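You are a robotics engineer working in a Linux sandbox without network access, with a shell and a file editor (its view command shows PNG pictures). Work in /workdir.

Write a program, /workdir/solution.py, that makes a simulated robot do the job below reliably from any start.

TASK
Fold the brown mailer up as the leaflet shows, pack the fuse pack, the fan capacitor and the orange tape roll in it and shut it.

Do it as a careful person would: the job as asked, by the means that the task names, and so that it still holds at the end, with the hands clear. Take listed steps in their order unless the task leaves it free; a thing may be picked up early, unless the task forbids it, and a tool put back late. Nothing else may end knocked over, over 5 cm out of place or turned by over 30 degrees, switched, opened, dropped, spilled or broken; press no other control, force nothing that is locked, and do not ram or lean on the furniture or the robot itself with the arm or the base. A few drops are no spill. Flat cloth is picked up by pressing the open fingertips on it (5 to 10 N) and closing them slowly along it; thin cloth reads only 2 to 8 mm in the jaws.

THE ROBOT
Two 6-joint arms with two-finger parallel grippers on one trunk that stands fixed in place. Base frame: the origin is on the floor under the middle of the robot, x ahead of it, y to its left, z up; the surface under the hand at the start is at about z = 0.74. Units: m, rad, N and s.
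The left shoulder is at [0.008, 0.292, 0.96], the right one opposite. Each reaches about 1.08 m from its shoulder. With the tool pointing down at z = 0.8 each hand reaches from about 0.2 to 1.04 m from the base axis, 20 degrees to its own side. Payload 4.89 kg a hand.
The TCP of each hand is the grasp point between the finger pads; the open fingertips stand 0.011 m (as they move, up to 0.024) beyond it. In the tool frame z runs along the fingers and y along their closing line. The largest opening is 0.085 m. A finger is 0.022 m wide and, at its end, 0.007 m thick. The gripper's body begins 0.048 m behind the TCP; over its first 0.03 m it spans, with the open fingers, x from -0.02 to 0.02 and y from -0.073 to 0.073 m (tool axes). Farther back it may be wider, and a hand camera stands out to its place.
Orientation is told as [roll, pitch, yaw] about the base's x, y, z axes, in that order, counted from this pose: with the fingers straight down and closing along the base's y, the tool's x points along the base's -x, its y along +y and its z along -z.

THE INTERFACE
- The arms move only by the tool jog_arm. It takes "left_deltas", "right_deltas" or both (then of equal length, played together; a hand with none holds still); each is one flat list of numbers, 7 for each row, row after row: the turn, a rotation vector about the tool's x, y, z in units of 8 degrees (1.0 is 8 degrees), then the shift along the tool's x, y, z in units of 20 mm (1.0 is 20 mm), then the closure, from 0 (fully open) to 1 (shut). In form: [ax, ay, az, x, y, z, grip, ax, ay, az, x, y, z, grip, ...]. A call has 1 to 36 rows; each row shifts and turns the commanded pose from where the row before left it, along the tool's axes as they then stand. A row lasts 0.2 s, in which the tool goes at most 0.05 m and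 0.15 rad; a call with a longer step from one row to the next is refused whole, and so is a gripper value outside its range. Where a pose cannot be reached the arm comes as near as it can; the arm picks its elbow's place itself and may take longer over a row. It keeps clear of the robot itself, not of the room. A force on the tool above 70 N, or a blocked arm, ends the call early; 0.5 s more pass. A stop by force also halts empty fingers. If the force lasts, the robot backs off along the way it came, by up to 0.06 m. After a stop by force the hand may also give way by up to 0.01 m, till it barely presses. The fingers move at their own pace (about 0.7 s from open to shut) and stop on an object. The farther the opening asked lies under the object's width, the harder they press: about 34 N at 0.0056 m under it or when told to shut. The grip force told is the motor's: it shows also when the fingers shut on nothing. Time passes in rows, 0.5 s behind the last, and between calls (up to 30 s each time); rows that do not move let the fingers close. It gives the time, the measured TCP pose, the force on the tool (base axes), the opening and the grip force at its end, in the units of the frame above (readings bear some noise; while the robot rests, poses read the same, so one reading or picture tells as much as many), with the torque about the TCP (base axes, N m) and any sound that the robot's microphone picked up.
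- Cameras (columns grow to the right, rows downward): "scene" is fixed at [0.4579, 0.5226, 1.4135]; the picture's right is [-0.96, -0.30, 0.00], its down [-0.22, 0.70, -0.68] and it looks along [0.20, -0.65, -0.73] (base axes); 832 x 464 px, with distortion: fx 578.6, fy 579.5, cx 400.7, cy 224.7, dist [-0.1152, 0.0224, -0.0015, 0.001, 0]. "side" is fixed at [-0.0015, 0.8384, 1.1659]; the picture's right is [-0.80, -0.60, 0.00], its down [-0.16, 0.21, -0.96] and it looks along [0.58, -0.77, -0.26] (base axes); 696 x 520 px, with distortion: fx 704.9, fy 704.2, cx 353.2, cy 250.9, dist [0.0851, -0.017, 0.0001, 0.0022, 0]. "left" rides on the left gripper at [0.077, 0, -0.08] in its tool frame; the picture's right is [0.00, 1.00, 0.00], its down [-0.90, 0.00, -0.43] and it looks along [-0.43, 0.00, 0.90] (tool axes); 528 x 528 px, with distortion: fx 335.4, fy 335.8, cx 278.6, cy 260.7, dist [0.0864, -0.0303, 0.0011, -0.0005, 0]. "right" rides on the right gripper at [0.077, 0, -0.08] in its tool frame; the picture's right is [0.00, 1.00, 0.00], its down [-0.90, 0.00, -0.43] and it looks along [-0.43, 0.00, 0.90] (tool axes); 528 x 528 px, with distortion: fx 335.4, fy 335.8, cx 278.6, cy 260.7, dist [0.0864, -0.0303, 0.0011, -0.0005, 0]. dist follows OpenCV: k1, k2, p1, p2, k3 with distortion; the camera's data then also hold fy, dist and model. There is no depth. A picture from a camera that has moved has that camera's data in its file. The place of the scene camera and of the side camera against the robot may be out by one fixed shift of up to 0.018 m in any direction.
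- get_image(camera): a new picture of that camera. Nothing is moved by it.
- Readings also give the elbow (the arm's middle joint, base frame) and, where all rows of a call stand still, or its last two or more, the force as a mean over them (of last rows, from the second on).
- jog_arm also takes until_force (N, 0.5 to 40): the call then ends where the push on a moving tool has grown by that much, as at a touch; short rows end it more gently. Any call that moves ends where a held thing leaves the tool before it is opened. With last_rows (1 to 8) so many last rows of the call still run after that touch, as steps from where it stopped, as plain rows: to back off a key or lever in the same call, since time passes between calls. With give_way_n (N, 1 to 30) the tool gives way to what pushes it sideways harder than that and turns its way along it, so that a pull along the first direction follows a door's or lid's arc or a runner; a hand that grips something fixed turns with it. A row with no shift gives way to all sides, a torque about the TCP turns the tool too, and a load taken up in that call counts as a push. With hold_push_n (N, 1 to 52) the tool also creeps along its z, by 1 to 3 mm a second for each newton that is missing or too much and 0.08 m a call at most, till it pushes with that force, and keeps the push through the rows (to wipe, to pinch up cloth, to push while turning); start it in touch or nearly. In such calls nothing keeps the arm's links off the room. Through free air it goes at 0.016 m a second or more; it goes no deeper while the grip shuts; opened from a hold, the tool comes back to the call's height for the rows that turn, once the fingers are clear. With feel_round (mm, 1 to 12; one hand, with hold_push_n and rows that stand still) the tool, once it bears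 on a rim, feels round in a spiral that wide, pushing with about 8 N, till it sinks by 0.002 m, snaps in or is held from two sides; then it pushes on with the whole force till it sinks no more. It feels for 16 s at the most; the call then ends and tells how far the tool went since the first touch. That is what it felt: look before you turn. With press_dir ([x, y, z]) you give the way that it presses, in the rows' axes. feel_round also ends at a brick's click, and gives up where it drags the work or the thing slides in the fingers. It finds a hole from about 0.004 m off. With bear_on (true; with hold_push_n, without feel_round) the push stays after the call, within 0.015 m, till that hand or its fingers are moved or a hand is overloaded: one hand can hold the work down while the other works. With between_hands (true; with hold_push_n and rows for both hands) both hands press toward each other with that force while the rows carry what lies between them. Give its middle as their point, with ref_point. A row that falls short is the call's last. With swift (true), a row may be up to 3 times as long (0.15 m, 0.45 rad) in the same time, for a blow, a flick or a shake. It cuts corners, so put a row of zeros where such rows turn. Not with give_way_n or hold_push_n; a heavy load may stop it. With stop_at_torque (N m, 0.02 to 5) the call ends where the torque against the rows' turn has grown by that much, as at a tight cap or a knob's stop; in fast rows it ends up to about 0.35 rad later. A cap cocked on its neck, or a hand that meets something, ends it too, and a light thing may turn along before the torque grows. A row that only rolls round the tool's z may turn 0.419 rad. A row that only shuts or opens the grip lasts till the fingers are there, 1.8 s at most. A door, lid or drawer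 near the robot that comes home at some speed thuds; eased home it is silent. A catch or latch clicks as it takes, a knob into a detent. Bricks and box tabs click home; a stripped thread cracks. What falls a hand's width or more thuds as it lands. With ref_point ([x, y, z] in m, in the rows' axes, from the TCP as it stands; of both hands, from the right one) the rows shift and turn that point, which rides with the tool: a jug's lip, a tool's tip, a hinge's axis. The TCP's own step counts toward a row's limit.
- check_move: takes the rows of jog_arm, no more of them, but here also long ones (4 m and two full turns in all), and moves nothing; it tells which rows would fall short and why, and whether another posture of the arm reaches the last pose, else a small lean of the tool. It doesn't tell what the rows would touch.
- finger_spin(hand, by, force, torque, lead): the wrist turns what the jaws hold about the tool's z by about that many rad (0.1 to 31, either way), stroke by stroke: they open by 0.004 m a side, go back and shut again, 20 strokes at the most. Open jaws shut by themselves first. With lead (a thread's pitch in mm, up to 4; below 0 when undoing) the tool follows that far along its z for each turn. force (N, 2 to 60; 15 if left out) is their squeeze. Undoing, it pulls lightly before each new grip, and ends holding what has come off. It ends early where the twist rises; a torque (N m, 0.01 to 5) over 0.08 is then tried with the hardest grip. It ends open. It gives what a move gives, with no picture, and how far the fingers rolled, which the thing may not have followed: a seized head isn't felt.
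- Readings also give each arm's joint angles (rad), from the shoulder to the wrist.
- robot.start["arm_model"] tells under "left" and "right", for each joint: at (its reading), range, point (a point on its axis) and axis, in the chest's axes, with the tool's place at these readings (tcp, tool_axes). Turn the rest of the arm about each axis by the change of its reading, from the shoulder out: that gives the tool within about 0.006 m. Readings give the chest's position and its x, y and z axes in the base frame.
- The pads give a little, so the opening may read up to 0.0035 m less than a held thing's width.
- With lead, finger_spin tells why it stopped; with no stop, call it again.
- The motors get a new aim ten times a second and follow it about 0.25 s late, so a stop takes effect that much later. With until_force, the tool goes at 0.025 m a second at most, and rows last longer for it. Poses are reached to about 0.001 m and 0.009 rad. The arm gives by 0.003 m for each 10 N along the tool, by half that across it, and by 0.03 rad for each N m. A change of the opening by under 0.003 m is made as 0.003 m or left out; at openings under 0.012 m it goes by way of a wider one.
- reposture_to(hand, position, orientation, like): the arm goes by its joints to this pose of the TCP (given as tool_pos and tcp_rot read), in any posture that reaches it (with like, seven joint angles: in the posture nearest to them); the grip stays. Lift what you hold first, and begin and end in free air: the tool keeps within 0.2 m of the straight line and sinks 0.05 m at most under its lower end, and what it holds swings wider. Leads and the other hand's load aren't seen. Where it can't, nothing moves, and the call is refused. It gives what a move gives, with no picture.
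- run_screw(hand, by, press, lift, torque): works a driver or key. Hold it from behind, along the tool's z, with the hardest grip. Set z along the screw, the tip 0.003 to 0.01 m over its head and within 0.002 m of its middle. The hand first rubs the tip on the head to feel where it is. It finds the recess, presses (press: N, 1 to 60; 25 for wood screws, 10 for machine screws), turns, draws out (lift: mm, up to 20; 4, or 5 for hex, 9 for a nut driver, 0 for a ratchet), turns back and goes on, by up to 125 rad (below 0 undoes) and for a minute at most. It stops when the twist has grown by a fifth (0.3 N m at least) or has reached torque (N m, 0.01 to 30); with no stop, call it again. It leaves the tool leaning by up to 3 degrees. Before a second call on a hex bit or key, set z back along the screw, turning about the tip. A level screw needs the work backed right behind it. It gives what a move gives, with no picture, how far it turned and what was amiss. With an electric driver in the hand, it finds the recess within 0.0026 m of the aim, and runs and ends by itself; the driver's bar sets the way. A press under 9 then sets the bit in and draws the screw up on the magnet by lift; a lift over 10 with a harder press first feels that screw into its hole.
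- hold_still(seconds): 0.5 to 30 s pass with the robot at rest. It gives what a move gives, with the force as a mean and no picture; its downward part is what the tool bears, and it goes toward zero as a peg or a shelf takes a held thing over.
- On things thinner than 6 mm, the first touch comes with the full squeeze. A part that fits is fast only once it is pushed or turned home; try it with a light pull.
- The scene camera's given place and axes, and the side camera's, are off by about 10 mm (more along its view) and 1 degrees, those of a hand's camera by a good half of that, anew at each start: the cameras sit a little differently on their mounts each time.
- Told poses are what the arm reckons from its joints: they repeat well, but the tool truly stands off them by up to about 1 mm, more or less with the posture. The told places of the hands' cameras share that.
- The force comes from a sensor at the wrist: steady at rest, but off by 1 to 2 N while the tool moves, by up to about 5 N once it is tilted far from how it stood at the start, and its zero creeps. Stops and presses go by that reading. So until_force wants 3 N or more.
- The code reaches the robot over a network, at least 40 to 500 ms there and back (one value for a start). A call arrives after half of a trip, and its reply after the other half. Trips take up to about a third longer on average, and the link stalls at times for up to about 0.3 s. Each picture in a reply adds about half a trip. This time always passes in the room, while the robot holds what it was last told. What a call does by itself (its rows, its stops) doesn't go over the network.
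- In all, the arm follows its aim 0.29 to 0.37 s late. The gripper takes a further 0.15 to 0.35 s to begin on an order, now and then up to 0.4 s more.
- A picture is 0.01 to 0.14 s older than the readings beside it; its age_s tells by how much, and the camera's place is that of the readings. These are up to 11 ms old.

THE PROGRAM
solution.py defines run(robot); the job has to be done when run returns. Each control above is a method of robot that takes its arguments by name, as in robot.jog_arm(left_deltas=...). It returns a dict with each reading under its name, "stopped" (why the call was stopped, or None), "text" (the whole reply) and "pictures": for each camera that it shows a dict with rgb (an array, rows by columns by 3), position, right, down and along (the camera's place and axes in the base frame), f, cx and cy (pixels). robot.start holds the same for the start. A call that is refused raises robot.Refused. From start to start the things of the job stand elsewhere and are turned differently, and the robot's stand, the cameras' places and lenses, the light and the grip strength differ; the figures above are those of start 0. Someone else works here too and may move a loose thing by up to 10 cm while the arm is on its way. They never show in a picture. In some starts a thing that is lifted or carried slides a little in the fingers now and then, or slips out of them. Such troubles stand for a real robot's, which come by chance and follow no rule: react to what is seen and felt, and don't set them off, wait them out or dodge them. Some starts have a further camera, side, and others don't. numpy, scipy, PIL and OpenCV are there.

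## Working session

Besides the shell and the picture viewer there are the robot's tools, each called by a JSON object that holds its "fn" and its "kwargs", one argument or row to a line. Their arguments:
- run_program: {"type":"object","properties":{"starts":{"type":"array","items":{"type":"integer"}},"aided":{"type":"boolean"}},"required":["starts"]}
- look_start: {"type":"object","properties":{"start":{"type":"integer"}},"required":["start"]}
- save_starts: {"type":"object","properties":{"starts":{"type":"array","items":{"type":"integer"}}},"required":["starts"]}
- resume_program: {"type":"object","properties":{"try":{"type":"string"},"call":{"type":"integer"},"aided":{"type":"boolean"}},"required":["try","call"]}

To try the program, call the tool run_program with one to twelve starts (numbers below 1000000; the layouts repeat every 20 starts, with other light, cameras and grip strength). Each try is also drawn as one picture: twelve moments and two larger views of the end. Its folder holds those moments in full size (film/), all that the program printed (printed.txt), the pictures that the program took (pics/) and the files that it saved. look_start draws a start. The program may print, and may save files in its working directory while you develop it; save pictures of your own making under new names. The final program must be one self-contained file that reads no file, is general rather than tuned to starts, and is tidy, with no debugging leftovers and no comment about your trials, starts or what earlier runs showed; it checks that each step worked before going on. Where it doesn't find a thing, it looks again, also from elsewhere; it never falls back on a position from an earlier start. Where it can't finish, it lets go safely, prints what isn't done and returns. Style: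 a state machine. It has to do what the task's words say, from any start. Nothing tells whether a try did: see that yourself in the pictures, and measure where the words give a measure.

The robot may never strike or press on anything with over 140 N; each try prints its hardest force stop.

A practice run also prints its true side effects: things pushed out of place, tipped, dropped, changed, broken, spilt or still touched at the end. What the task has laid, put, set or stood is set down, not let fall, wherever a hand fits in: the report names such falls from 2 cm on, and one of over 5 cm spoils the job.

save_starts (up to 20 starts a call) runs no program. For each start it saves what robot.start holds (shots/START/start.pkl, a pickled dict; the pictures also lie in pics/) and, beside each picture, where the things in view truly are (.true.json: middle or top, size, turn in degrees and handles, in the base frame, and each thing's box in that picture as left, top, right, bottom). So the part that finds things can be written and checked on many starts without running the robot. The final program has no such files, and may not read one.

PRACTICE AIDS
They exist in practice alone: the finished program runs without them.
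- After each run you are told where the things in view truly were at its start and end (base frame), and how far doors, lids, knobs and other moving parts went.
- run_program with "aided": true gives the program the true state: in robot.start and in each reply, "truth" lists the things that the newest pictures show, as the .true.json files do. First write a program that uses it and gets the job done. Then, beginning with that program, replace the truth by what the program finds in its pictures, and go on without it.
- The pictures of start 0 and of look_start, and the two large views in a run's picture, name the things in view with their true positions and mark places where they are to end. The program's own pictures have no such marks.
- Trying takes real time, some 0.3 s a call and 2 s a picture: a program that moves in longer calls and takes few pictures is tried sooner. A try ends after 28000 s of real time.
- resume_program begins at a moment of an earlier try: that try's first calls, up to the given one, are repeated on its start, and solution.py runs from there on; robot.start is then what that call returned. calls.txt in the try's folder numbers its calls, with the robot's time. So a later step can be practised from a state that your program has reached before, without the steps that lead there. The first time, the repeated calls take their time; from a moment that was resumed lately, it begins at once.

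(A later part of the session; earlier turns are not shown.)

```bash
cd /workdir; cat src/e_job.py
```

```text
# ---------------------------------------------------------------- the job

OVERHANG_Y = 87             # the table's edge lies this far in front of the floor's middle while the walls are raised
FLIP_X = 500                # the floor is tipped over no farther from the robot than this
WORK_X = 560                # the box is folded no nearer to the robot than this
SLOTS = {TAPE: (16, -20), FUSES: (-7, 26), CAPACITOR: (-19, -21)}
TAPE_PUSHED_TO = 45
OVER_RIM = 96               # a thing's foot is carried over the box at this height
SURVEYS = (((560, 270, 560, 8), (640, 270, 520, 32)),       # camera x, y, z and pitch; each hand on its own side
           ((480, 400, 520, 20), (660, 200, 560, 20)),
           ((520, 180, 480, 24), (700, 420, 500, 16)))


class Job:
    """A state machine: each state is a method that does one step and names the next state."""

    def __init__(self, robot):
        self.arms = Arms(robot)
        self.robot = robot  #DEV
        self.mounts = {hand: Mount() for hand in HANDS}
        self.shots, self.plan, self.edge, self.box = [], None, None, None
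        self.places = {}
        self.packed, self.hidden = [], []
        self.table_felt = False
        self.tries = Counter()

    def run(self, state='survey'):
        try:
            while state:
                self.enter(state)  #DEV
                state = getattr(self, state)()
        except Trouble as trouble:
            log('TROUBLE', trouble)  #DEV
            self.let_go()
            print(f'Not done: "{state}" and all steps after it, because {trouble}.')
        else:
            print('The mailer is folded, packed and shut.')

    def again(self, limit, complaint):
        """Count one more try, or give up."""
        self.tries[complaint] += 1
        if self.tries[complaint] > limit:
            raise Trouble(complaint)

    def let_go(self):
        """Set down whatever is carried, release the card and take the hands away."""
        self.use(WORLD)
        for hand in HANDS:
            with suppress(Trouble):
                if self.arms.holds(hand) and self.arms.width(hand) > 20:
                    self.set_down(hand, self.arms.here(hand).shifted(0, 0, -self.arms.here(hand).point[2]), 0)
            with suppress(Trouble):
                self.arms.back_out(hand, min(FULL_OPENING, self.arms.width(hand) + 20), 70)
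            with suppress(Trouble):
                self.go(hand, self.arms.here(hand).shifted(-30, 0, max(0, 260 - self.arms.here(hand).point[2])))
            with suppress(Trouble):
                self.home(hand)

    def go(self, hand, *moves, **options):
        return self.arms.go({hand: list(moves)}, **options)

    def use(self, frame):
        self.arms.frame = frame

    # ------------------------------------------------------------ looking

    def shoot(self, hand):
        picture = self.arms.call('get_image', camera=hand)['pictures'][hand]
        return Shot(picture, self.mounts[hand], self.arms.table_z)

    def look(self, views):
        """Go to the views, come to rest and take a picture with each hand."""
        self.arms.go({hand: [view] * 3 for hand, view in views.items()})
        return [self.shoot(hand) for hand in views]

    def home(self, *hands):
        frame = self.arms.frame
        self.use(WORLD)
        self.arms.go({hand: Move((480, -380 * SIDE[hand], 280), DOWN, FULL_OPENING, step=35) for hand in hands})
        self.use(frame)

    def scan(self, wanted):
        """Look over the table, from more places if need be, and note where the things are."""
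        self.use(WORLD)
        self.shots = []
        for views in SURVEYS:
            for x, y, z, pitch in views:
                self.shots += self.look({hand: viewpoint((x, -y * SIDE[hand], z), 0, pitch) for hand in HANDS})
            self.plan = Plan(self.shots)
            self.edge = self.edge or self.plan.near_edge()
            self.places = self.things_on_table() if self.edge else {}
            if all(thing in self.places for thing in wanted):
                return True
        return False

    def things_on_table(self):
        middle = Frame(*self.edge.to_world(vec(245, 0, 0))[:2], self.edge.yaw)
        (right, left), places = self.plan.sides(self.edge), {}
        log('sides', right, left)  #DEV
        for thing in set(THINGS) - set(self.packed):
            sightings = [sighting for shot in self.shots for sighting in shot.sightings(thing, middle, (250, 640), 2)
                         if right + 15 < sighting[1].y < left - 15]
            if sightings and min(sightings)[0] < 0.58:
                places[thing] = min(sightings)[1]
        return places

    def survey(self):
        self.again(16, 'the blank would not come to lie at the edge')
        if not self.scan(THINGS):
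            self.again(2, 'not all things were found')
            return 'survey'
        rough = self.plan.blank(self.edge)
        self.box, agreeing = fit_edges(self.shots, rough, BLANK_EDGES) if rough else (None, 0)
        if agreeing < 40:
            self.again(2, 'the flat mailer was not found')
            return 'survey'
        if not self.table_felt:
            return 'feel_table'
        if self.in_the_way():
            return 'clear'
        off = self.at_edge().to_local(self.box.origin)
        return 'measure' if abs(off[0]) < 25 and abs(off[1]) < 5 and abs(self.turn_needed()) < 3 else 'slide'

    def feel_table(self):
        """Touch the blank to learn the table's height."""
        self.home('right')
        self.use(self.box)
        above = Move((0, 0, 22), self.box.axes.T @ DOWN, 0)
        self.go('left', above.shifted(0, 0, 40).slow(35))
        if not self.go('left', above, above.shifted(0, 0, -40).slow(2), until_force=5):
            raise Trouble('the table was not felt')
        self.arms.wait(0.5)
        self.arms.table_z += self.arms.here('left').point[2] - CARD
        log('table', self.arms.table_z, self.arms.force('left'))  #DEV
        self.table_felt = True
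        self.go('left', above.shifted(0, 0, 60))
        return 'survey'

    def measure(self):
        """See the blank from several sides, which gives both its place and how the cameras sit."""
        self.use(WORLD)
        middle = self.box.to_world(PIVOT)
        shots = list(self.shots)
        for hand in HANDS:
            self.home(OTHER[hand])
            for heading, height in ((80, 420), (-100, 330)):
                shots += self.look({hand: viewpoint(middle + (0, 0, height), -SIDE[hand] * heading, 12)})
        self.box, agreeing = fit_edges(shots, self.box, BLANK_EDGES, calibrate=True)
        self.home('right')
        self.edge = Plan(self.shots).near_edge() or self.edge
        if agreeing < 250:
            return 'survey'
        overhang = self.edge.to_local(self.box.origin)[0]
        return 'raise_walls' if abs(overhang - OVERHANG_Y) < 8 else 'survey'

    # ------------------------------------------------------------ making room and sliding the blank to the edge

    def at_edge(self):
        return Frame(*self.edge.to_world(vec(OVERHANG_Y, -15, 0))[:2], self.edge.yaw - 90)

    def at_work(self):
        return Frame(max(WORK_X, self.at_edge().x), 0, -90)

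    def turn_needed(self):
        return wrap(self.at_edge().yaw - self.box.yaw)

    def room_needed(self):
        """How far each place on the table lies from what the blank and the hands will sweep."""
        swept = np.zeros(Plan.SHAPE, np.uint8)
        start, goal = self.box.to_world(PIVOT), self.at_edge().to_world(PIVOT)
        for share in np.linspace(0, 1, 40):
            for pivot, yaw in ((start + share * (goal - start), self.box.yaw),
                               (goal, self.box.yaw + share * self.turn_needed())):
                self.plan.draw(Frame(*pivot[:2], yaw), BLANK - PIVOT[:2], swept)
        work = self.at_work()
        self.plan.draw(work, rectangle(-250, 250, self.edge.x - work.x, 130), swept)
        self.plan.draw(work, rectangle(-400, 400, -45, 45), swept)
        self.plan.draw(work, rectangle(-190, 190, 0, 500), swept)
        return self.plan.distance_from(swept)

    def in_the_way(self):
        room = self.room_needed()
        return [thing for thing, place in self.places.items()
                if self.plan.at(room, place) < np.hypot(thing.across, thing.along) / 2 + 18]

    def clear(self):
        """Set aside what lies in the way, the outermost first."""
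        room = self.room_needed()
        cluttered = (self.plan.bare < 0.5).astype(np.uint8)
        for place in self.places.values():
            cv2.circle(cluttered, self.plan.cells(place.origin).tolist(), 15, 0, cv2.FILLED)
        blank = np.zeros_like(cluttered)
        self.plan.draw(Frame(*self.box.to_world(PIVOT)[:2], self.box.yaw), (BLANK - PIVOT[:2]) * 1.08, blank)
        cluttered = cv2.morphologyEx(cluttered & (1 - blank), cv2.MORPH_OPEN, np.ones((2, 2)))
        depth = self.plan.x - self.edge.x
        free = (room > 80) & (self.plan.distance_from(cluttered) > 75) & (depth < 400) & (self.plan.x < 860)
        free &= abs(self.plan.y) < 560
        for thing in sorted(self.in_the_way(), key=lambda thing: -abs(self.places[thing].y)):
            place = self.places[thing]
            cost = np.hypot(self.plan.x - place.x, self.plan.y - place.y) + 1e4 * ~free
            for other in set(self.places) - {thing}:
                cost += 1e4 * (np.hypot(self.plan.x - self.places[other].x, self.plan.y - self.places[other].y) < 115)
            cost += 1e4 * (self.plan.y * place.y < 0)
            cell = np.unravel_index(cost.argmin(), cost.shape)
            if cost[cell] > 1e4:
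                raise Trouble(f'there is no room for the {thing.name}')
            if not self.set_aside(thing, Frame(self.plan.x[cell], self.plan.y[cell], 0)):
                break
        return 'survey'

    def set_aside(self, thing, spot):
        hand = 'left' if self.places[thing].y > 0 else 'right'
        self.home(OTHER[hand])
        narrow = thing.across > FULL_OPENING - 26
        held = self.pick(hand, thing, narrow=narrow)
        if not held:
            return False
        height = self.carrying_height(thing, spot.origin)
        heading = np.copysign(90, swing_and_heading(held.axes, hand)[2]) if narrow else 0
        down = held._replace(point=spot.origin + (0, 0, held.point[2]), axes=turn('z', heading) @ DOWN)
        if self.go(hand, held.shifted(0, 0, height).slow(8), down.shifted(0, 0, height).slow(20), carrying=True):
            self.arms.back_out(hand, FULL_OPENING, 100)
            return False
        self.set_down(hand, down, 24)
        self.go(hand, down.shifted(0, 0, 140))
        self.places[thing] = spot
        return True

    def slide(self):
        """Two fingertips drag the blank to the edge and turn it there."""
        angle = np.clip(self.turn_needed() * 1.05, -75, 75)
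        start, goal = self.box.to_world(PIVOT), self.at_edge().to_world(PIVOT)
        self.use(Frame(*start[:2], -90 - angle / 2))
        shift = self.arms.frame.to_local(goal) * 1.05
        fingers = {hand: Move(vec(85 * SIDE[hand], 0, 0), leaning(SIDE[hand], 22), 0) for hand in HANDS}
        self.arms.go({hand: [move.shifted(30 * SIDE[hand], 0, 120).slow(35), move.shifted(0, 0, 10), move.slow(3)]
                      for hand, move in fingers.items()})
        if min(self.arms.force(hand)[2] for hand in HANDS) < 3:
            self.arms.go({hand: move.shifted(0, 0, 80) for hand, move in fingers.items()})
            return 'survey'
        turns = [turn('z', part) for part in np.linspace(0, angle, int(abs(angle) / 3) + 2)]
        paths = {hand: [Move(shift + spin @ move.point, spin @ move.axes, step=8) for spin in turns]
                 for hand, move in fingers.items()}
        self.arms.go(paths)
        self.arms.go({hand: path[-1].shifted(0, 0, 80).slow(25) for hand, path in paths.items()})
        return 'survey'

    # ------------------------------------------------------------ handling the things

    def pick(self, hand, thing, lean=0, narrow=False):
        """Look closely and grip the thing. Gives the gripping move (world), or None if it is not in the jaws."""
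        self.use(WORLD)
        width = thing.along if narrow else thing.across
        place, axes = self.places[thing], turn('z', self.grip_heading(thing, narrow)) @ DOWN
        above = Move(place.origin + (0, 0, 115), axes, FULL_OPENING, tips(FULL_OPENING), 35)
        sightings = self.look({hand: above})[0].sightings(thing, place, (130, 130))
        if not sightings or np.linalg.norm(min(sightings)[1].origin - place.origin) > 35:
            return None
        self.places[thing] = min(sightings)[1]
        axes = turn('z', self.grip_heading(thing, narrow)) @ turn('y', -lean) @ DOWN
        grip = Move(self.places[thing].origin + (0, 0, 5 + 11 * sin(lean)), axes,
                    min(FULL_OPENING, width + 30), tips(width))
        self.go(hand, grip.shifted(0, 0, 26))
        if not self.go(hand, grip.slow(5), until_force=8):
            for squeeze in (2, 5):
                self.arms.grip(hand, width - squeeze)
                if self.arms.grip_force(hand) > 6:
                    return grip.with_opening(None)
        self.arms.back_out(hand, grip.opening, 100)
        return None

    def grip_heading(self, thing, narrow):
        """Square to the thing; for a round one, with the fingers away from its nearest neighbour."""
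        place = self.places[thing]
        if thing.across != thing.along:
            return wrap(place.yaw + 90 * narrow, 180)
        offsets = [other.origin - place.origin for name, other in self.places.items() if name != thing]
        nearest = min(offsets, key=np.linalg.norm, default=vec(999, 0, 0))
        return wrap(np.degrees(np.arctan2(nearest[1], nearest[0])), 180) if np.linalg.norm(nearest) < 110 else 0

    def carrying_height(self, thing, goal):
        """Just off the table, unless another thing lies near the way."""
        way = np.linspace(self.places[thing].origin, goal * (1, 1, 0), 30)
        blocked = any(np.linalg.norm(way - place.origin, axis=1).min() < 90
                      for other, place in self.places.items() if other != thing)
        return THING_HEIGHT + 8 if blocked else 10

    def set_down(self, hand, move, release):
        """Lower the thing until it stands, and open the jaws by `release`."""
        self.go(hand, move.shifted(0, 0, -2).slow(4), until_force=4)
        self.arms.grip(hand, min(FULL_OPENING, self.arms.width(hand) + release))

    # ------------------------------------------------------------ front wall and back wall

    def raise_walls(self):
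        """Lift the floor by its overhanging front wall to crease the back wall, then crease the front wall."""
        arms = self.arms
        self.use(self.box)
        pin = Move((45, 105, 14), tool((0.45, 0.5, 0.75), vec(0.5, 0.55, -0.67)), 0)
        arms.go({'left': fork(0, 45, 205, 40), 'right': pin})
        arms.go({'left': fork(0, 45, 195, -16), 'right': pin.shifted(0, 0, -9)})
< truncated lines 304-375 >
... x=65) for angle in (70, 80, 85, 90, 93, 96, 99, 99, 99)))
        self.arms.wait(2)
        self.go('right', clear, clear.shifted(110, 10, 10), clear._replace(point=(260, 0, 100)))

    # ------------------------------------------------------------ ears and side walls

    def bend_flap(self, hand, place, start):
        """Bend an ear or a wing right over, so that it springs back to square."""
        self.go(hand, *(place(angle) for angle in (*range(start, 46, 11), *range(60, 151, 15), 160, 170, 170, 170)))
        self.arms.wait(2)
        clear = place(60, 8)
        self.go(hand, *(place(angle) for angle in range(150, 74, -15)), clear, clear.shifted(80 * SIDE[hand], 0, 30))

    def fold_ears(self, hand):
        side = SIDE[hand]
        for wall, start in ((1, -55), (-1, 0)):
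            behind = on_ear(side, wall, start, 15)
            self.go(hand, behind.shifted(70 * side, 20 * wall, 40), behind.shifted(20 * side, 10 * wall, 10), behind)
            self.bend_flap(hand, partial(on_ear, side, wall), start)
            self.go(hand, self.arms.here(hand)._replace(point=(200 * side, -20, 120)))

    def raise_side(self, hand):
        """Tilt the box to get a finger under the side flap, and bring the flap up."""
        side, holder, flap = SIDE[hand], OTHER[hand], SideFlap(SIDE[hand])
        level = self.arms.here(holder, commanded=True).slow(6)
        pivot, tilt = vec(-244 if side > 0 else 95, 0, 0), turn('y', -4 * side)
        tilted = level._replace(point=pivot + tilt @ (level.point - pivot) + (0, 0, 3), axes=tilt @ level.axes)
        outside = Move((290 * side, 0, 60), leaning(side, 50), 0)
        self.arms.go({holder: tilted, hand: outside})
        self.go(hand, outside._replace(point=(275 * side, 0, 8)), outside._replace(point=(236 * side, 0, 8)))
        self.go(hand, *(flap.on_inner_wall(0, angle / 2, distance, 50, opening).shifted(0, 0, 26)
                        for angle, distance, opening in ((0, 60, 0), (15, 60, 0), (30, 60, 10), (45, 58, 20),
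                                                         (60, 54, 30), (75, 50, 40), (90, 45, 50), (100, 42, 50))))
        self.go(hand, flap.low(185, 14), flap.low(170, 11), flap.low(154, 11))
        self.go(holder, level)

    def roll_side(self, hand):
        """Stand the outer wall up, bend the inner wall down over the ears and press its tabs into their slots."""
        arms, side, flap = self.arms, SIDE[hand], SideFlap(SIDE[hand])
        arms.clicks = 0
        while True:
            self.go(hand, *map(flap.on_outer_wall, (15, 22, 30, 38, 45, 52, 60, 67, 75, 80, 85, 89)))
            for folds in ((35, 40, 45, 50, 55), (60, 65, 70), (75, 80)):
                self.go(hand, *map(flap.squeeze, folds))
            for place in ((81, 18, 29, 3), (85, 18, 20, 2), (88, 18, 13), (WALL_X, 18, 7)):
                self.go(hand, *[flap.astride(*place)] * 3)
            self.check_hold(hand, 9, 'rolled side wall')
            for depth in range(10, -16, -3):
                self.go(hand, *[flap.astride(WALL_X, depth, 7)] * 3)
                if arms.clicks or arms.force(hand)[2] > 48:
                    break
            arms.back_out(hand, 22, 80)
            top = Move((88 * side, 0, 92), leaning(side, 0), 0)
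            self.go(hand, *[top] * 4, top.shifted(0, 0, -14), top.shifted(0, 0, -33).slow(3))
            self.go(hand, top.shifted(0, 0, 8), top.shifted(0, 0, 18))
            if arms.clicks:
                return
            self.again(3, f'the tabs of the {hand} wall did not click home')
            outside = flap.low(185, 14)
            self.go(hand, outside.shifted(0, 0, 100).slow(25), outside, flap.low(154, 11))

    def hold_side(self, hand):
        """Take the side wall between the jaws."""
        side = SIDE[hand]
        hold = Move((WALL_X * side, -16, 50), leaning(side, 0, 25), 30)
        self.go(hand, hold.shifted(0, -23, 60), hold.shifted(0, -23, 50), hold)
        self.arms.grip(hand, 0)
        self.check_hold(hand, 9, 'side wall')

    def right_ears(self):
        self.fold_ears('right')
        self.straighten_back_wall()
        return 'right_side'

    def right_side(self):
        self.raise_side('right')
        self.roll_side('right')
        return 'left_ears'

    def left_ears(self):
        hold = Move((WALL_X, 5, 38), leaning(1, 0, 20), 30)
        self.go('right', *[hold.shifted(0, 0, 62)] * 3, hold)
        self.arms.grip('right', 0)
        self.check_hold('right', 9, 'side wall')
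        self.arms.back_out('left', 25, 70, Move((-200, -80, 150), leaning(-1, 52), 0))
        self.fold_ears('left')
        return 'left_side'

    def left_side(self):
        self.raise_side('left')
        self.roll_side('left')
        self.home('left')
        self.arms.back_out('right', 28, 70)
        self.home('right')
        return 'pack'

    # ------------------------------------------------------------ packing

    def look_into_box(self):
        """Find the open box anew by its rim. Gives the things that are seen in it."""
        self.use(WORLD)
        for hand, height in (('right', 400), ('left', 400), ('right', 470), ('left', 430)):
            view = viewpoint(self.box.to_world(vec(0, -20, height)), self.box.yaw + 90, 12)
            self.go(hand, view.shifted(0, -150 * SIDE[hand], 0))
            shot = self.look({hand: view})[0]
            self.home(hand)
            box, agreeing = fit_edges([shot], self.box, RIM_EDGES)
            self.rim = agreeing  #DEV
            if agreeing >= 45:
                self.box = box
                return [thing for thing in THINGS if shot.sightings(thing, box, (84, 52), floor=CARD)]
            self.box = search_rim(shot, self.box)
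        raise Trouble('the box was not found')

    def pack(self):
        """A thing counts as packed once it was set down in the box and is seen there, or at least nowhere else."""
        seen = self.look_into_box()
        log('inside', [thing.name for thing in seen])  #DEV
        doubtful = [thing for thing in self.packed if thing not in seen and thing not in self.hidden]
        if doubtful:
            self.packed = [thing for thing in self.packed if thing not in doubtful]
            self.scan(doubtful)
            self.home(*HANDS)
            self.hidden += [thing for thing in doubtful if thing not in self.places]
            self.packed += [thing for thing in doubtful if thing not in self.places]
        thing = next((thing for thing in SLOTS if thing not in self.packed), None)
        if thing is None:
            return 'wings'
        self.again(9, f'the {thing.name} could not be packed')
        found = self.scan([thing])
        self.home(*HANDS)
        if found:
            x, y, _ = self.box.to_local(self.places[thing].origin)
            hand = 'right' if x > 0 else 'left'
            if abs(x) < 230 and -170 < y < 260:
                self.drag_clear(hand, x, y)
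            else:
                self.put_in(hand, thing, x, y)
            self.home(hand)
        elif thing in seen:
            self.packed.append(thing)
        return 'pack'

    def drag_clear(self, hand, x, y):
        """A fingertip draws a thing that lies close to the box out to where the hand fits round it."""
        self.use(self.box)
        above = Move((x, y, THING_HEIGHT + 15), leaning(SIDE[hand], 35), 0, step=10)
        self.go(hand, above._replace(point=(280 * SIDE[hand], y, 130), step=30), above.shifted(0, 0, 20), above)
        self.go(hand, above._replace(point=(x, y, 8), step=3), until_force=5)
        pressing = self.arms.here(hand).shifted(0, 0, -1.5).slow(6)
        self.go(hand, pressing, pressing.shifted(270 * SIDE[hand] - x, 0, 0))
        self.go(hand, self.arms.here(hand).shifted(0, 0, 100))

    def put_in(self, hand, thing, from_x, from_y):
        """Carry the thing low round the lid's wing, then over the side wall and down into its place."""
        side, (x, y) = SIDE[hand], SLOTS[thing]
        lean = 16 if y > 0 else 0
        held = self.pick(hand, thing, lean)
        if not held:
            return
        z, height = held.point[2], self.carrying_height(thing, self.box.to_world(vec(250 * side, -20, 0)))
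        seat = self.shoot(hand).far_edge(thing)
        self.go(hand, held.shifted(0, 0, height).slow(8), carrying=True)
        self.use(self.box)
        down = Move((x, y, z + CARD), leaning(side, 0, lean), None, held.ref, 15)
        way = [down._replace(point=point) for point in (
            (max(250, abs(from_x)) * side, from_y, z + height), (250 * side, -20, z + height),
            (160 * side, -20, z + OVER_RIM), (x, min(y, 0), z + OVER_RIM))]
        if self.arms.holds(hand) and not self.go(hand, *way, carrying=True):
            if self.has_slid(hand, thing, seat) or not self.lower_in(hand, thing, down):
                self.take_back(hand, way[-1], z)
        self.go(hand, self.arms.here(hand).shifted(0, 0, max(0, 130 - self.arms.here(hand).point[2])))
        self.go(hand, self.arms.here(hand)._replace(point=(250 * side, -40, 200)))

    def has_slid(self, hand, thing, seat):
        """Whether the thing has moved so far in the jaws that it is worth gripping it anew."""
        shift = self.shoot(hand).far_edge(thing) - seat
        log('in hand', thing.name, seat, shift)  #DEV
        self.tries[thing.name] += abs(shift) > 9
        return abs(shift) > 9 and self.tries[thing.name] <= 2

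    def lower_in(self, hand, thing, down):
        """Lower the thing into the box. Tells whether it got past the rim."""
        x, y, _ = down.point
        if self.go(hand, down.shifted(0, -2, 62), down.shifted(0, -2, 25), until_force=8, carrying=True):
            return False
        self.set_down(hand, down, 7)
        self.packed.append(thing)
        if thing == TAPE:
            self.push_aside(hand, thing, down)
        self.go(hand, self.arms.here(hand)._replace(point=(x, min(y, 0), 125)))
        return True

    def take_back(self, hand, over, z):
        """Set what the hand still holds on the table beside the box."""
        aside = over._replace(point=(290 * SIDE[hand], -20, z))
        if self.arms.holds(hand) and not self.go(
                hand, over, aside.shifted(-130 * SIDE[hand], 0, OVER_RIM), aside.shifted(0, 0, 30), carrying=True):
            self.set_down(hand, aside, 24)

    def push_aside(self, hand, thing, down):
        """The jaws are too wide to set a thing down near a side wall, so a fingertip pushes it there."""
        x, y, _ = down.point
        reach = thing.across / 2 + 13
        tip = Move((x - reach - 4, y, 32), down.axes, 0, step=10)
        self.go(hand, down.shifted(0, 0, 28), *[tip._replace(point=(x - 10, y, 32))] * 4, tip)
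        if not self.go(hand, tip.shifted(0, 0, -24), until_force=5):
            self.go(hand, tip._replace(point=(TAPE_PUSHED_TO - reach, y, 8), step=4))
            self.go(hand, tip._replace(point=(TAPE_PUSHED_TO - reach - 5, y, 8)))

    # ------------------------------------------------------------ wings, tuck flap and lid

    def wings(self):
        self.use(self.box)
        for hand in HANDS:
            side, holder = SIDE[hand], OTHER[hand]
            self.go(holder, Move((-150 * side, -56, 140), leaning(-side, 0, 25), 30))
            self.hold_side(holder)
            if hand == 'right':
                self.arms.back_out(hand, 28, 55, Move((200 * side, 0, 170), leaning(side, 50), 0))
            self.fold_wing(hand)
        return 'tuck'

    def fold_wing(self, hand):
        side = SIDE[hand]
        behind, view = on_wing(side, -25, 10), viewpoint((160 * side, -30, 380), 90, 12)
        while True:
            self.go(hand, behind._replace(point=(220 * side, 40, 200)), behind.shifted(70 * side, 0, 20), behind)
            self.bend_flap(hand, partial(on_wing, side), -25)
            self.go(hand, view.shifted(80 * side, -20, -20))
            share = self.look({hand: view})[0].card_share(self.box.to_world(flat_wing(side)))
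            log('wing', share)  #DEV
            if share < 0.6:
                return
            self.again(2, f'the {hand} wing did not stay folded')

    def tuck(self):
        self.go('right', Move((150, 60, 280), tool((sin(25), 0, cos(25)), RIGHT), 70))
        self.go('right', tuck_grip(82, 0, 70, 100), tuck_grip(82, 0, 70), *[tuck_grip(82, 0)] * 5)
        self.check_hold('right', CARD, 'tuck flap')
        self.go('right', *(tuck_grip(*angles) for angles in np.linspace((82, 0), (55, 95), 13)[1:]))
        self.arms.wait(2)
        self.go('right', *(tuck_grip(*angles) for angles in np.linspace((55, 95), (88, 52), 6)[1:]))
        self.go('right', *[tuck_grip(88, 52, 40)] * 3, tuck_grip(88, 52, 40, 95))
        self.arms.back_out('left', 28, 55)
        return 'shut'

    def shut(self):
        """The left hand pins the box; the right one brings the lid over and steers the tuck flap in."""
        arms = self.arms
        axes = leaning(-1, 45)
        pin = Move((-91.5, 0, 72), axes, 30, tips(30, finger_toward(axes, RIGHT)))
        self.go('left', Move((-150, -20, 150), axes, 30), pin.shifted(-18, 0, 28), pin.shifted(0, 0, 9), pin.slow(3))
        arms.bear_down('left', 25)
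        behind = behind_lid(68, 12)
        self.go('right', behind._replace(point=(200, 60, 260)), behind.shifted(110, 10, 30), behind)
        self.go('right', *map(behind_lid, (80, 90, 100, 110, 120, 130, 136, 136)))
        self.go('right', arms.here('right').shifted(0, 20, 50), arms.here('right').shifted(0, 35, 62))
        first = over_tuck_crease(50, 50).slow(12)
        self.go('right', first.shifted(0, 35, 58).slow(25), first)
        for stage in (((45, 55), (45, 65), (45, 80)), ((45, 92), (45, 104)), ((45, 116),),
                      ((38, 116), (31, 116), (24, 116))):
            self.go('right', *(over_tuck_crease(*angles) for angles in stage))
        opening = arms.opening['right']
        self.go('right', *(on_lid(*place, opening) for place in (
            (22, 35, 30), (18, 20, 28), (13, 5, 24), (8, 0, 22), (3, 0, 22), (0, 0, 22), (-2, 0, 22), (-2, 0, 22))))
        arms.wait(5)
        self.go('right', arms.here('right').shifted(0, 0, 60))
        self.go('left', arms.here('left').shifted(0, 0, 25).slow(8), arms.here('left').shifted(-60, 0, 90))
        self.home(*HANDS)
        return 'check_lid'

    def check_lid(self):
        """From either side, no card may stick out of the outline of the shut box."""
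        self.use(WORLD)
        views = {hand: viewpoint(self.box.to_world(vec(260 * SIDE[hand], -10, 300)),
                                 self.box.yaw + 90 + 90 * SIDE[hand], 48) for hand in HANDS}
        results = [shot.shut_box(self.box, self.edge) for shot in self.look(views)]
        log('lid', results)  #DEV
        if all(filled > 0.8 and stray < 300 for filled, stray in results):
            return None
        self.again(1, 'the lid is not shut')
        self.home(*HANDS)
        self.use(self.box)
        return 'shut'


def run(robot):
    Job(robot).run()
```

```bash
cd /workdir; sed -n 296,380p src/e_job.py
```

```text
    def raise_walls(self):
        """Lift the floor by its overhanging front wall to crease the back wall, then crease the front wall."""
        arms = self.arms
        self.use(self.box)
        pin = Move((45, 105, 14), tool((0.45, 0.5, 0.75), vec(0.5, 0.55, -0.67)), 0)
        arms.go({'left': fork(0, 45, 205, 40), 'right': pin})
        arms.go({'left': fork(0, 45, 195, -16), 'right': pin.shifted(0, 0, -9)})
        arms.bear_down('right', 25)
        self.go('left', *(fork(*place) for place in ((0, 45, 169, -16), (2, 45, 169, -10), (10, 45, 168, -9),
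                (20, 45, 166, -8), (30, 45, 162, -6), (40, 45, 158, -3), (48, 48, 150, -1.5))))
        self.go('left', *(front_grip(angle, angle, np.interp(angle, (60, 95), (0, 25)), opening=10, offset=3)
                          for angle in range(50, 96, 5)))
        self.go('left', *[front_grip(95, 95)] * 5)
        self.check_hold('left', CARD, 'front wall')
        off = arms.here('right')
        self.go('right', off.shifted(10, 12, 20),
                off.shifted(220, 0, 150)._replace(axes=tool((0.5, 0.2, 0.8), vec(0.5, 0.55, -0.67))))
        self.box = self.box._replace(x=np.clip(FLIP_X, self.box.x - 100, self.box.x))
        self.use(self.box)
        self.go('left', front_grip(95, 95).slow(10))
        self.go('left', *(front_grip(angle, angle, radius=41) for angle in (*range(100, 141, 5), 140, 140, 140)))
        arms.wait(3)
        self.go('left', *(front_grip(angle, angle) for angle in range(135, 79, -5)))
        self.box = self.at_work()
        self.use(self.box)
        self.go('left', front_grip(80, 80).slow(12))
        self.go('left', *(front_grip(angle, np.interp(angle, (0, 80), (90, 80))) for angle in range(75, -1, -5)))
        self.go('left', *(front_grip(0, angle) for angle in (95, 100, 105, 110, 115, 120, 120, 120)))
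        arms.wait(3)
        self.go('left', *(front_grip(0, angle) for angle in range(115, 89, -5)))
        self.check_hold('left', CARD, 'front wall')
        return 'check_place'

    def check_place(self):
        """See by the side flaps where the box has come to stand, and take the front wall anew if it has slid."""
        self.use(WORLD)
        for x in (130, 170, 90):
            shot = self.look({'right': viewpoint(self.box.to_world(vec(x, -10, 380)), self.box.yaw + 90, 12)})
            box, agreeing = fit_edges(shot, self.box, FLAP_EDGES)
            log('flaps', agreeing, self.box.to_local(box.origin).round(1).tolist(), wrap(box.yaw - self.box.yaw))  #DEV
            if agreeing >= 25:
                break
        else:
            raise Trouble('the box was not found')
        self.home('right')
        slid = np.linalg.norm(box.to_world(SHUT_BOX) - self.box.to_world(SHUT_BOX), axis=1).max() > 3
        self.box = box if slid else self.box
        self.use(self.box)
        if slid:
            self.arms.grip('left', 16)
            self.go('left', front_grip(0, 90, opening=16).slow(4))
            self.arms.grip('left', 0)
            self.check_hold('left', CARD, 'front wall')
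        return 'crease_back_wall'

    def check_hold(self, hand, thickness, name):
        if not thickness / 2 < self.arms.width(hand) < thickness + 3:
            raise Trouble(f'the {name} is not in the jaws')

    def crease_back_wall(self):
        """Bend the back wall far over, so that it springs back to upright."""
        behind = behind_back_wall(55, 12)
        self.arms.go({'left': front_grip(0, 50),
                      'right': [behind.shifted(160, 0, 100), behind.shifted(110, 0, 10), behind]})
        self.go('right', *map(behind_back_wall, (60, 70, 80, 90, 100, 110, 120, 130, 135, 140, 145, 150, 150)))
        for angle in range(155, 176, 5):
            self.go('right', *[behind_back_wall(angle)] * 2)
            if self.arms.force('right')[2] > 30:
                break
        self.arms.wait(3)
        clear = behind_back_wall(80, 10)
        self.go('right', *map(behind_back_wall, range(angle - 5, 79, -8)), clear, clear.shifted(70, 10, 0))
        self.go('left', front_grip(0, 90))
        return 'right_ears'

    def straighten_back_wall(self):
        behind, clear = behind_back_wall(65, 12, 65), behind_back_wall(80, 10, 65)
        self.go('right', behind._replace(point=(230, 20, 100)), behind.shifted(110, 10, 10), behind)
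        self.go('right', *(behind_back_wall(angle, x=65) for angle in (70, 80, 85, 90, 93, 96, 99, 99, 99)))
        self.arms.wait(2)
        self.go('right', clear, clear.shifted(110, 10, 10), clear._replace(point=(260, 0, 100)))

    # ------------------------------------------------------------ ears and side walls
```

```bash
cd /workdir; sed -n 80,175p runs/051_start63/log.txt | cut -c1-200
```

```text
68 measure:880 l[481 -18 330]e[0 0 0]w85.2/0 F[0 0 0][0 0 0]  
69 pic left
70 measure:878 l[480 381 281]e[0 1 1]w85.2/0 F[0 0 0][1 0 1]  
71 measure:880 r[480 -18 420]e[0 0 0]w85.2/0 F[0 0 0][1 0 0]  
72 pic right
73 measure:880 r[481 -17 331]e[0 1 1]w85.2/0 F[1 0 0][0 0 1]  
74 pic right
75 measure:882 r[480 -380 280]e[0 0 0]w85.2/0 F[1 0 0][0 0 0]  
== raise_walls after call 75 box [438 -25 -92] edge [348 0 0]  {'fuse': '[700 346 -2]', 'oran': '[429 -345 88]', 'fan ': '[689 -332 -2]'}  {} true 
76 raise_walls:1033 l[-30 -137 54]e[0 0 -1]w40.0/0 r[45 105 13]e[0 0 -1]w0.0/25 F[1 -1 0][0 2 0]  
77 raise_walls:1034 l[-30 -127 0]e[0 0 0]w40.0/0 r[45 105 9]e[0 0 4]w0.0/20 F[1 -1 1][0 -1 12]  
78 raise_walls:1035 r[45 105 9]e[0 0 8]w0.0/20 F[1 -1 1][1 -3 22]  
79 raise_walls:1035 r[45 105 9]e[0 1 9]w0.0/20 F[1 -1 1][-1 -2 25]  
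80 raise_walls:1036 l[-30 -34 126]e[0 -1 1]w40.4/1 F[2 -3 -1][-1 -2 24]  
81 raise_walls:1038 l[-30 70 150]e[0 0 0]w9.2/0 F[1 -1 3][-1 -2 25]  
82 raise_walls:1040 l[-30 66 150]e[0 -1 -1]w2.8/25 F[4 -1 2][-1 -2 24]  
83 raise_walls:1043 r[265 104 159]e[0 -1 0]w0.0/24 F[1 0 4][-1 1 0]  
84 raise_walls:1047 l[-30 67 151]e[0 0 0]w2.8/25 F[1 -1 4][-1 1 0]  
85 raise_walls:1048 l[-31 169 101]e[-1 1 3]w3.2/25 F[2 3 13][-1 1 0]  
87 raise_walls:1050 l[-31 28 149]e[-1 0 0]w2.8/25 F[1 1 2][0 2 0]  
88 raise_walls:1053 l[-31 28 150]e[-1 0 1]w2.8/25 F[2 -1 2][-1 2 0]  
89 raise_walls:1054 l[-31 -54 44]e[-1 0 0]w3.2/25 F[1 0 4][0 2 0]  
90 raise_walls:1055 l[-31 -33 38]e[-1 0 0]w2.8/25 F[2 0 5][0 2 0]  
92 raise_walls:1057 l[-31 -53 44]e[-1 1 1]w2.8/25 F[1 0 2][0 2 0]  
== check_place after call 92 box [560 0 -90] edge [348 0 0]  {'fuse': '[700 346 -2]', 'oran': '[429 -345 88]', 'fan ': '[689 -332 -2]'}  {} true 
93 check_place:1065 r[551 -130 381]e[1 0 1]w84.8/0 F[0 -1 2][0 1 0]  
94 pic right
flaps 47 [-0.2, 0.3, 0.0] -0.15454119668655153
95 check_place:1072 r[479 -381 279]e[-1 -1 -1]w84.8/0 F[0 0 3][0 1 0]  
== crease_back_wall after call 95 box [560 0 -90] edge [348 0 0]  {'fuse': '[700 346 -2]', 'oran': '[429 -345 88]', 'fan ': '[689 -332 -2]'}  {} true 
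96 crease_back_wall:1090 l[-31 -80 34]e[-1 1 0]w2.8/25 r[65 111 34]e[0 1 0]w0.0/22 F[2 0 2][0 2 0]  
97 crease_back_wall:1092 r[19 7 37]e[0 0 1]w0.0/22 F[2 0 2][0 1 0]  
98 crease_back_wall:1094 r[18 4 31]e[0 0 0]w0.0/22 F[2 0 2][-1 2 0]  
99 crease_back_wall:1094 r[16 2 26]e[0 0 0]w0.0/21 F[2 0 2][0 1 1]  
100 crease_back_wall:1094 r[15 0 22]e[0 0 0]w0.0/22 F[2 0 2][0 1 0]  
101 crease_back_wall:1094 r[15 -2 17]e[0 0 0]w0.0/22 F[2 0 2][0 1 0]  
102 crease_back_wall:1094 r[15 -3 13]e[0 0 0]w0.0/22 F[2 0 2][0 1 0]  
104 crease_back_wall:1099 r[125 96 55]e[0 0 0]w0.0/21 F[2 0 2][-1 3 0]  
105 crease_back_wall:1100 l[-31 -54 44]e[-1 0 1]w2.8/25 F[2 0 2][-1 3 0]  
== right_ears after call 105 box [560 0 -90] edge [348 0 0]  {'fuse': '[700 346 -2]', 'oran': '[429 -345 88]', 'fan ': '[689 -332 -2]'}  {} true 
106 fold_ears:1123 r[81 104 19]e[-1 0 0]w0.0/22 F[2 0 2][0 3 0]  
107 bend_flap:1114 r[56 37 25]e[0 0 0]w0.0/21 F[2 0 3][0 2 -1]  
109 bend_flap:1117 r[203 31 52]e[0 -1 0]w0.0/21 F[1 0 2][-1 2 -1]  
110 fold_ears:1125 r[200 -20 120]e[0 0 0]w0.0/21 F[1 0 2][0 3 -1]  
111 fold_ears:1123 r[125 -81 41]e[-1 0 -1]w0.0/22 F[2 0 2][1 2 0]  
112 bend_flap:1114 r[57 -36 42]e[1 1 0]w0.0/21 F[0 0 3][1 4 -1]  
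114 bend_flap:1117 r[204 -31 72]e[1 1 0]w0.0/22 F[0 0 3][0 2 -1]  
115 fold_ears:1125 r[200 -20 120]e[0 0 0]w0.0/21 F[1 0 3][1 2 -1]  
116 straighten_back_wall:1105 r[65 102 43]e[0 0 0]w0.0/21 F[2 0 2][0 3 0]  
117 straighten_back_wall:1106 r[65 56 61]e[0 0 0]w0.0/22 F[1 0 3][0 2 0]  
119 straighten_back_wall:1108 r[260 1 100]e[0 1 0]w0.0/22 F[1 0 3][-1 3 0]  
== right_side after call 119 box [560 0 -90] edge [348 0 0]  {'fuse': '[700 346 -2]', 'oran': '[429 -345 88]', 'fan ': '[689 -332 -2]'}  {} true 
120 raise_side:1134 l[-34 -53 62]e[-1 1 1]w2.8/25 r[291 0 60]e[1 0 0]w0.0/22 F[2 0 2][0 2 0]  
121 raise_side:1135 r[236 0 8]e[0 0 0]w0.0/22 F[1 0 2][0 2 0]  
122 raise_side:1136 r[168 1 76]e[1 1 1]w50.4/1 F[-4 -1 2][6 3 3]  
123 raise_side:1139 r[154 0 11]e[0 0 0]w50.0/0 F[0 0 3][2 3 0]  
124 raise_side:1140 l[-31 -53 46]e[-1 1 3]w2.8/25 F[-2 0 7][2 3 -1]  
125 roll_side:1147 r[98 0 52]e[1 0 0]w68.4/0 F[-1 1 5][3 2 0]  
126 roll_side:1149 r[44 -1 68]e[0 -1 1]w57.2/0 F[0 1 5][1 1 2]  
127 roll_side:1149 r[54 0 46]e[1 0 0]w39.2/1 F[1 1 5][-1 1 3]  
128 roll_side:1149 r[66 0 36]e[0 0 1]w27.6/1 F[2 1 5][-1 1 2]  
129 roll_side:1151 r[80 14 19]e[-1 0 1]w28.0/1 F[3 2 4][-3 -2 3]  
130 roll_side:1151 r[83 14 19]e[-2 -1 1]w24.4/15 F[6 3 2][-5 -2 4]  
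131 roll_side:1151 r[87 14 20]e[-1 -1 2]w16.8/12 F[7 2 2][-4 -3 6]  
132 roll_side:1151 r[89 14 20]e[0 0 2]w9.2/18 F[3 2 2][0 -3 6]  
133 roll_side:1154 r[89 14 19]e[0 0 9]w9.2/19 F[3 2 2][0 -7 21]  heard: click, click
134 roll_side:1157 r[90 -9 96]e[0 -1 0]w22.4/0 F[1 1 3][0 0 0]  
135 roll_side:1159 r[87 1 74]e[-1 1 15]w0.0/20 F[1 3 2][0 -8 35]  
136 roll_side:1160 r[88 0 110]e[0 0 0]w0.0/24 F[1 0 3][0 0 0]  
== left_ears after call 136 box [560 0 -90] edge [348 0 0]  {'fuse': '[700 346 -2]', 'oran': '[429 -345 88]', 'fan ': '[689 -332 -2]'}  {} true 
137 left_ears:1187 r[90 5 38]e[0 0 0]w30.0/0 F[1 0 3][0 0 0]  
138 left_ears:1188 r[89 5 38]e[0 0 0]w9.6/30 F[2 1 3][-2 -1 0]  
139 left_ears:1190 l[-201 -79 151]e[-1 1 1]w0.0/24 F[3 1 3][0 0 0]  
140 fold_ears:1123 l[-82 104 21]e[-1 1 1]w0.0/24 F[3 0 4][0 0 0]  
141 bend_flap:1114 l[-57 37 26]e[-1 0 0]w0.0/24 F[3 -1 2][0 0 0]  
143 bend_flap:1117 l[-205 32 52]e[-1 1 0]w0.0/24 F[4 0 3][0 0 -1]  
144 fold_ears:1125 l[-200 -20 121]e[0 0 1]w0.0/24 F[4 0 3][0 0 -1]  
145 fold_ears:1123 l[-126 -81 42]e[0 0 0]w0.0/24 F[3 0 4][0 0 -1]  
146 bend_flap:1114 l[-57 -36 42]e[-1 1 1]w0.0/24 F[2 2 4][1 -1 0]  
148 bend_flap:1117 l[-204 -31 72]e[-1 0 1]w0.0/24 F[4 0 4][1 -1 0]  
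149 fold_ears:1125 l[-201 -19 120]e[-1 1 0]w0.0/24 F[3 0 3][1 0 0]  
== left_side after call 149 box [560 0 -90] edge [348 0 0]  {'fuse': '[700 346 -2]', 'oran': '[429 -345 88]', 'fan ': '[689 -332 -2]'}  {} true 
150 raise_side:1134 r[92 5 41]e[0 0 -1]w9.6/29 l[-291 1 61]e[-1 1 1]w0.0/24 F[3 0 4][0 0 -1]  
151 raise_side:1135 l[-237 1 9]e[-1 1 1]w0.0/24 F[2 0 3][0 -1 -1]  
152 raise_side:1136 l[-168 1 76]e[-1 1 2]w50.4/1 F[0 0 5][2 0 -3]  
153 raise_side:1139 l[-156 1 12]e[-2 1 1]w50.0/0 F[1 0 4][1 0 -2]  
154 raise_side:1140 r[89 5 39]e[0 0 0]w9.6/30 F[2 -1 2][1 -1 1]  
155 roll_side:1147 l[-99 0 52]e[-1 0 1]w72.4/0 F[0 0 4][2 -1 0]  
156 roll_side:1149 l[-44 0 68]e[-1 0 1]w57.6/0 F[1 0 4][1 0 1]  
157 roll_side:1149 l[-55 1 47]e[-1 1 2]w40.8/1 F[1 0 5][-1 0 0]  
158 roll_side:1149 l[-67 1 37]e[-1 1 2]w27.2/1 F[2 1 4][-1 0 0]  
159 roll_side:1151 l[-82 15 19]e[-1 1 1]w30.4/1 F[1 -1 2][-1 0 0]  
160 roll_side:1151 l[-85 15 19]e[0 1 1]w24.4/15 F[2 -1 2][-3 -1 0]  
161 roll_side:1151 l[-89 15 20]e[-1 1 2]w15.6/10 F[1 -1 6][-3 1 -1]  
162 roll_side:1151 l[-91 15 20]e[-1 1 2]w9.2/8 F[0 0 4][1 -1 0]  
163 roll_side:1154 l[-91 15 16]e[-1 1 6]w9.2/9 F[-1 -1 12][1 -1 0]  heard: click, click
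```

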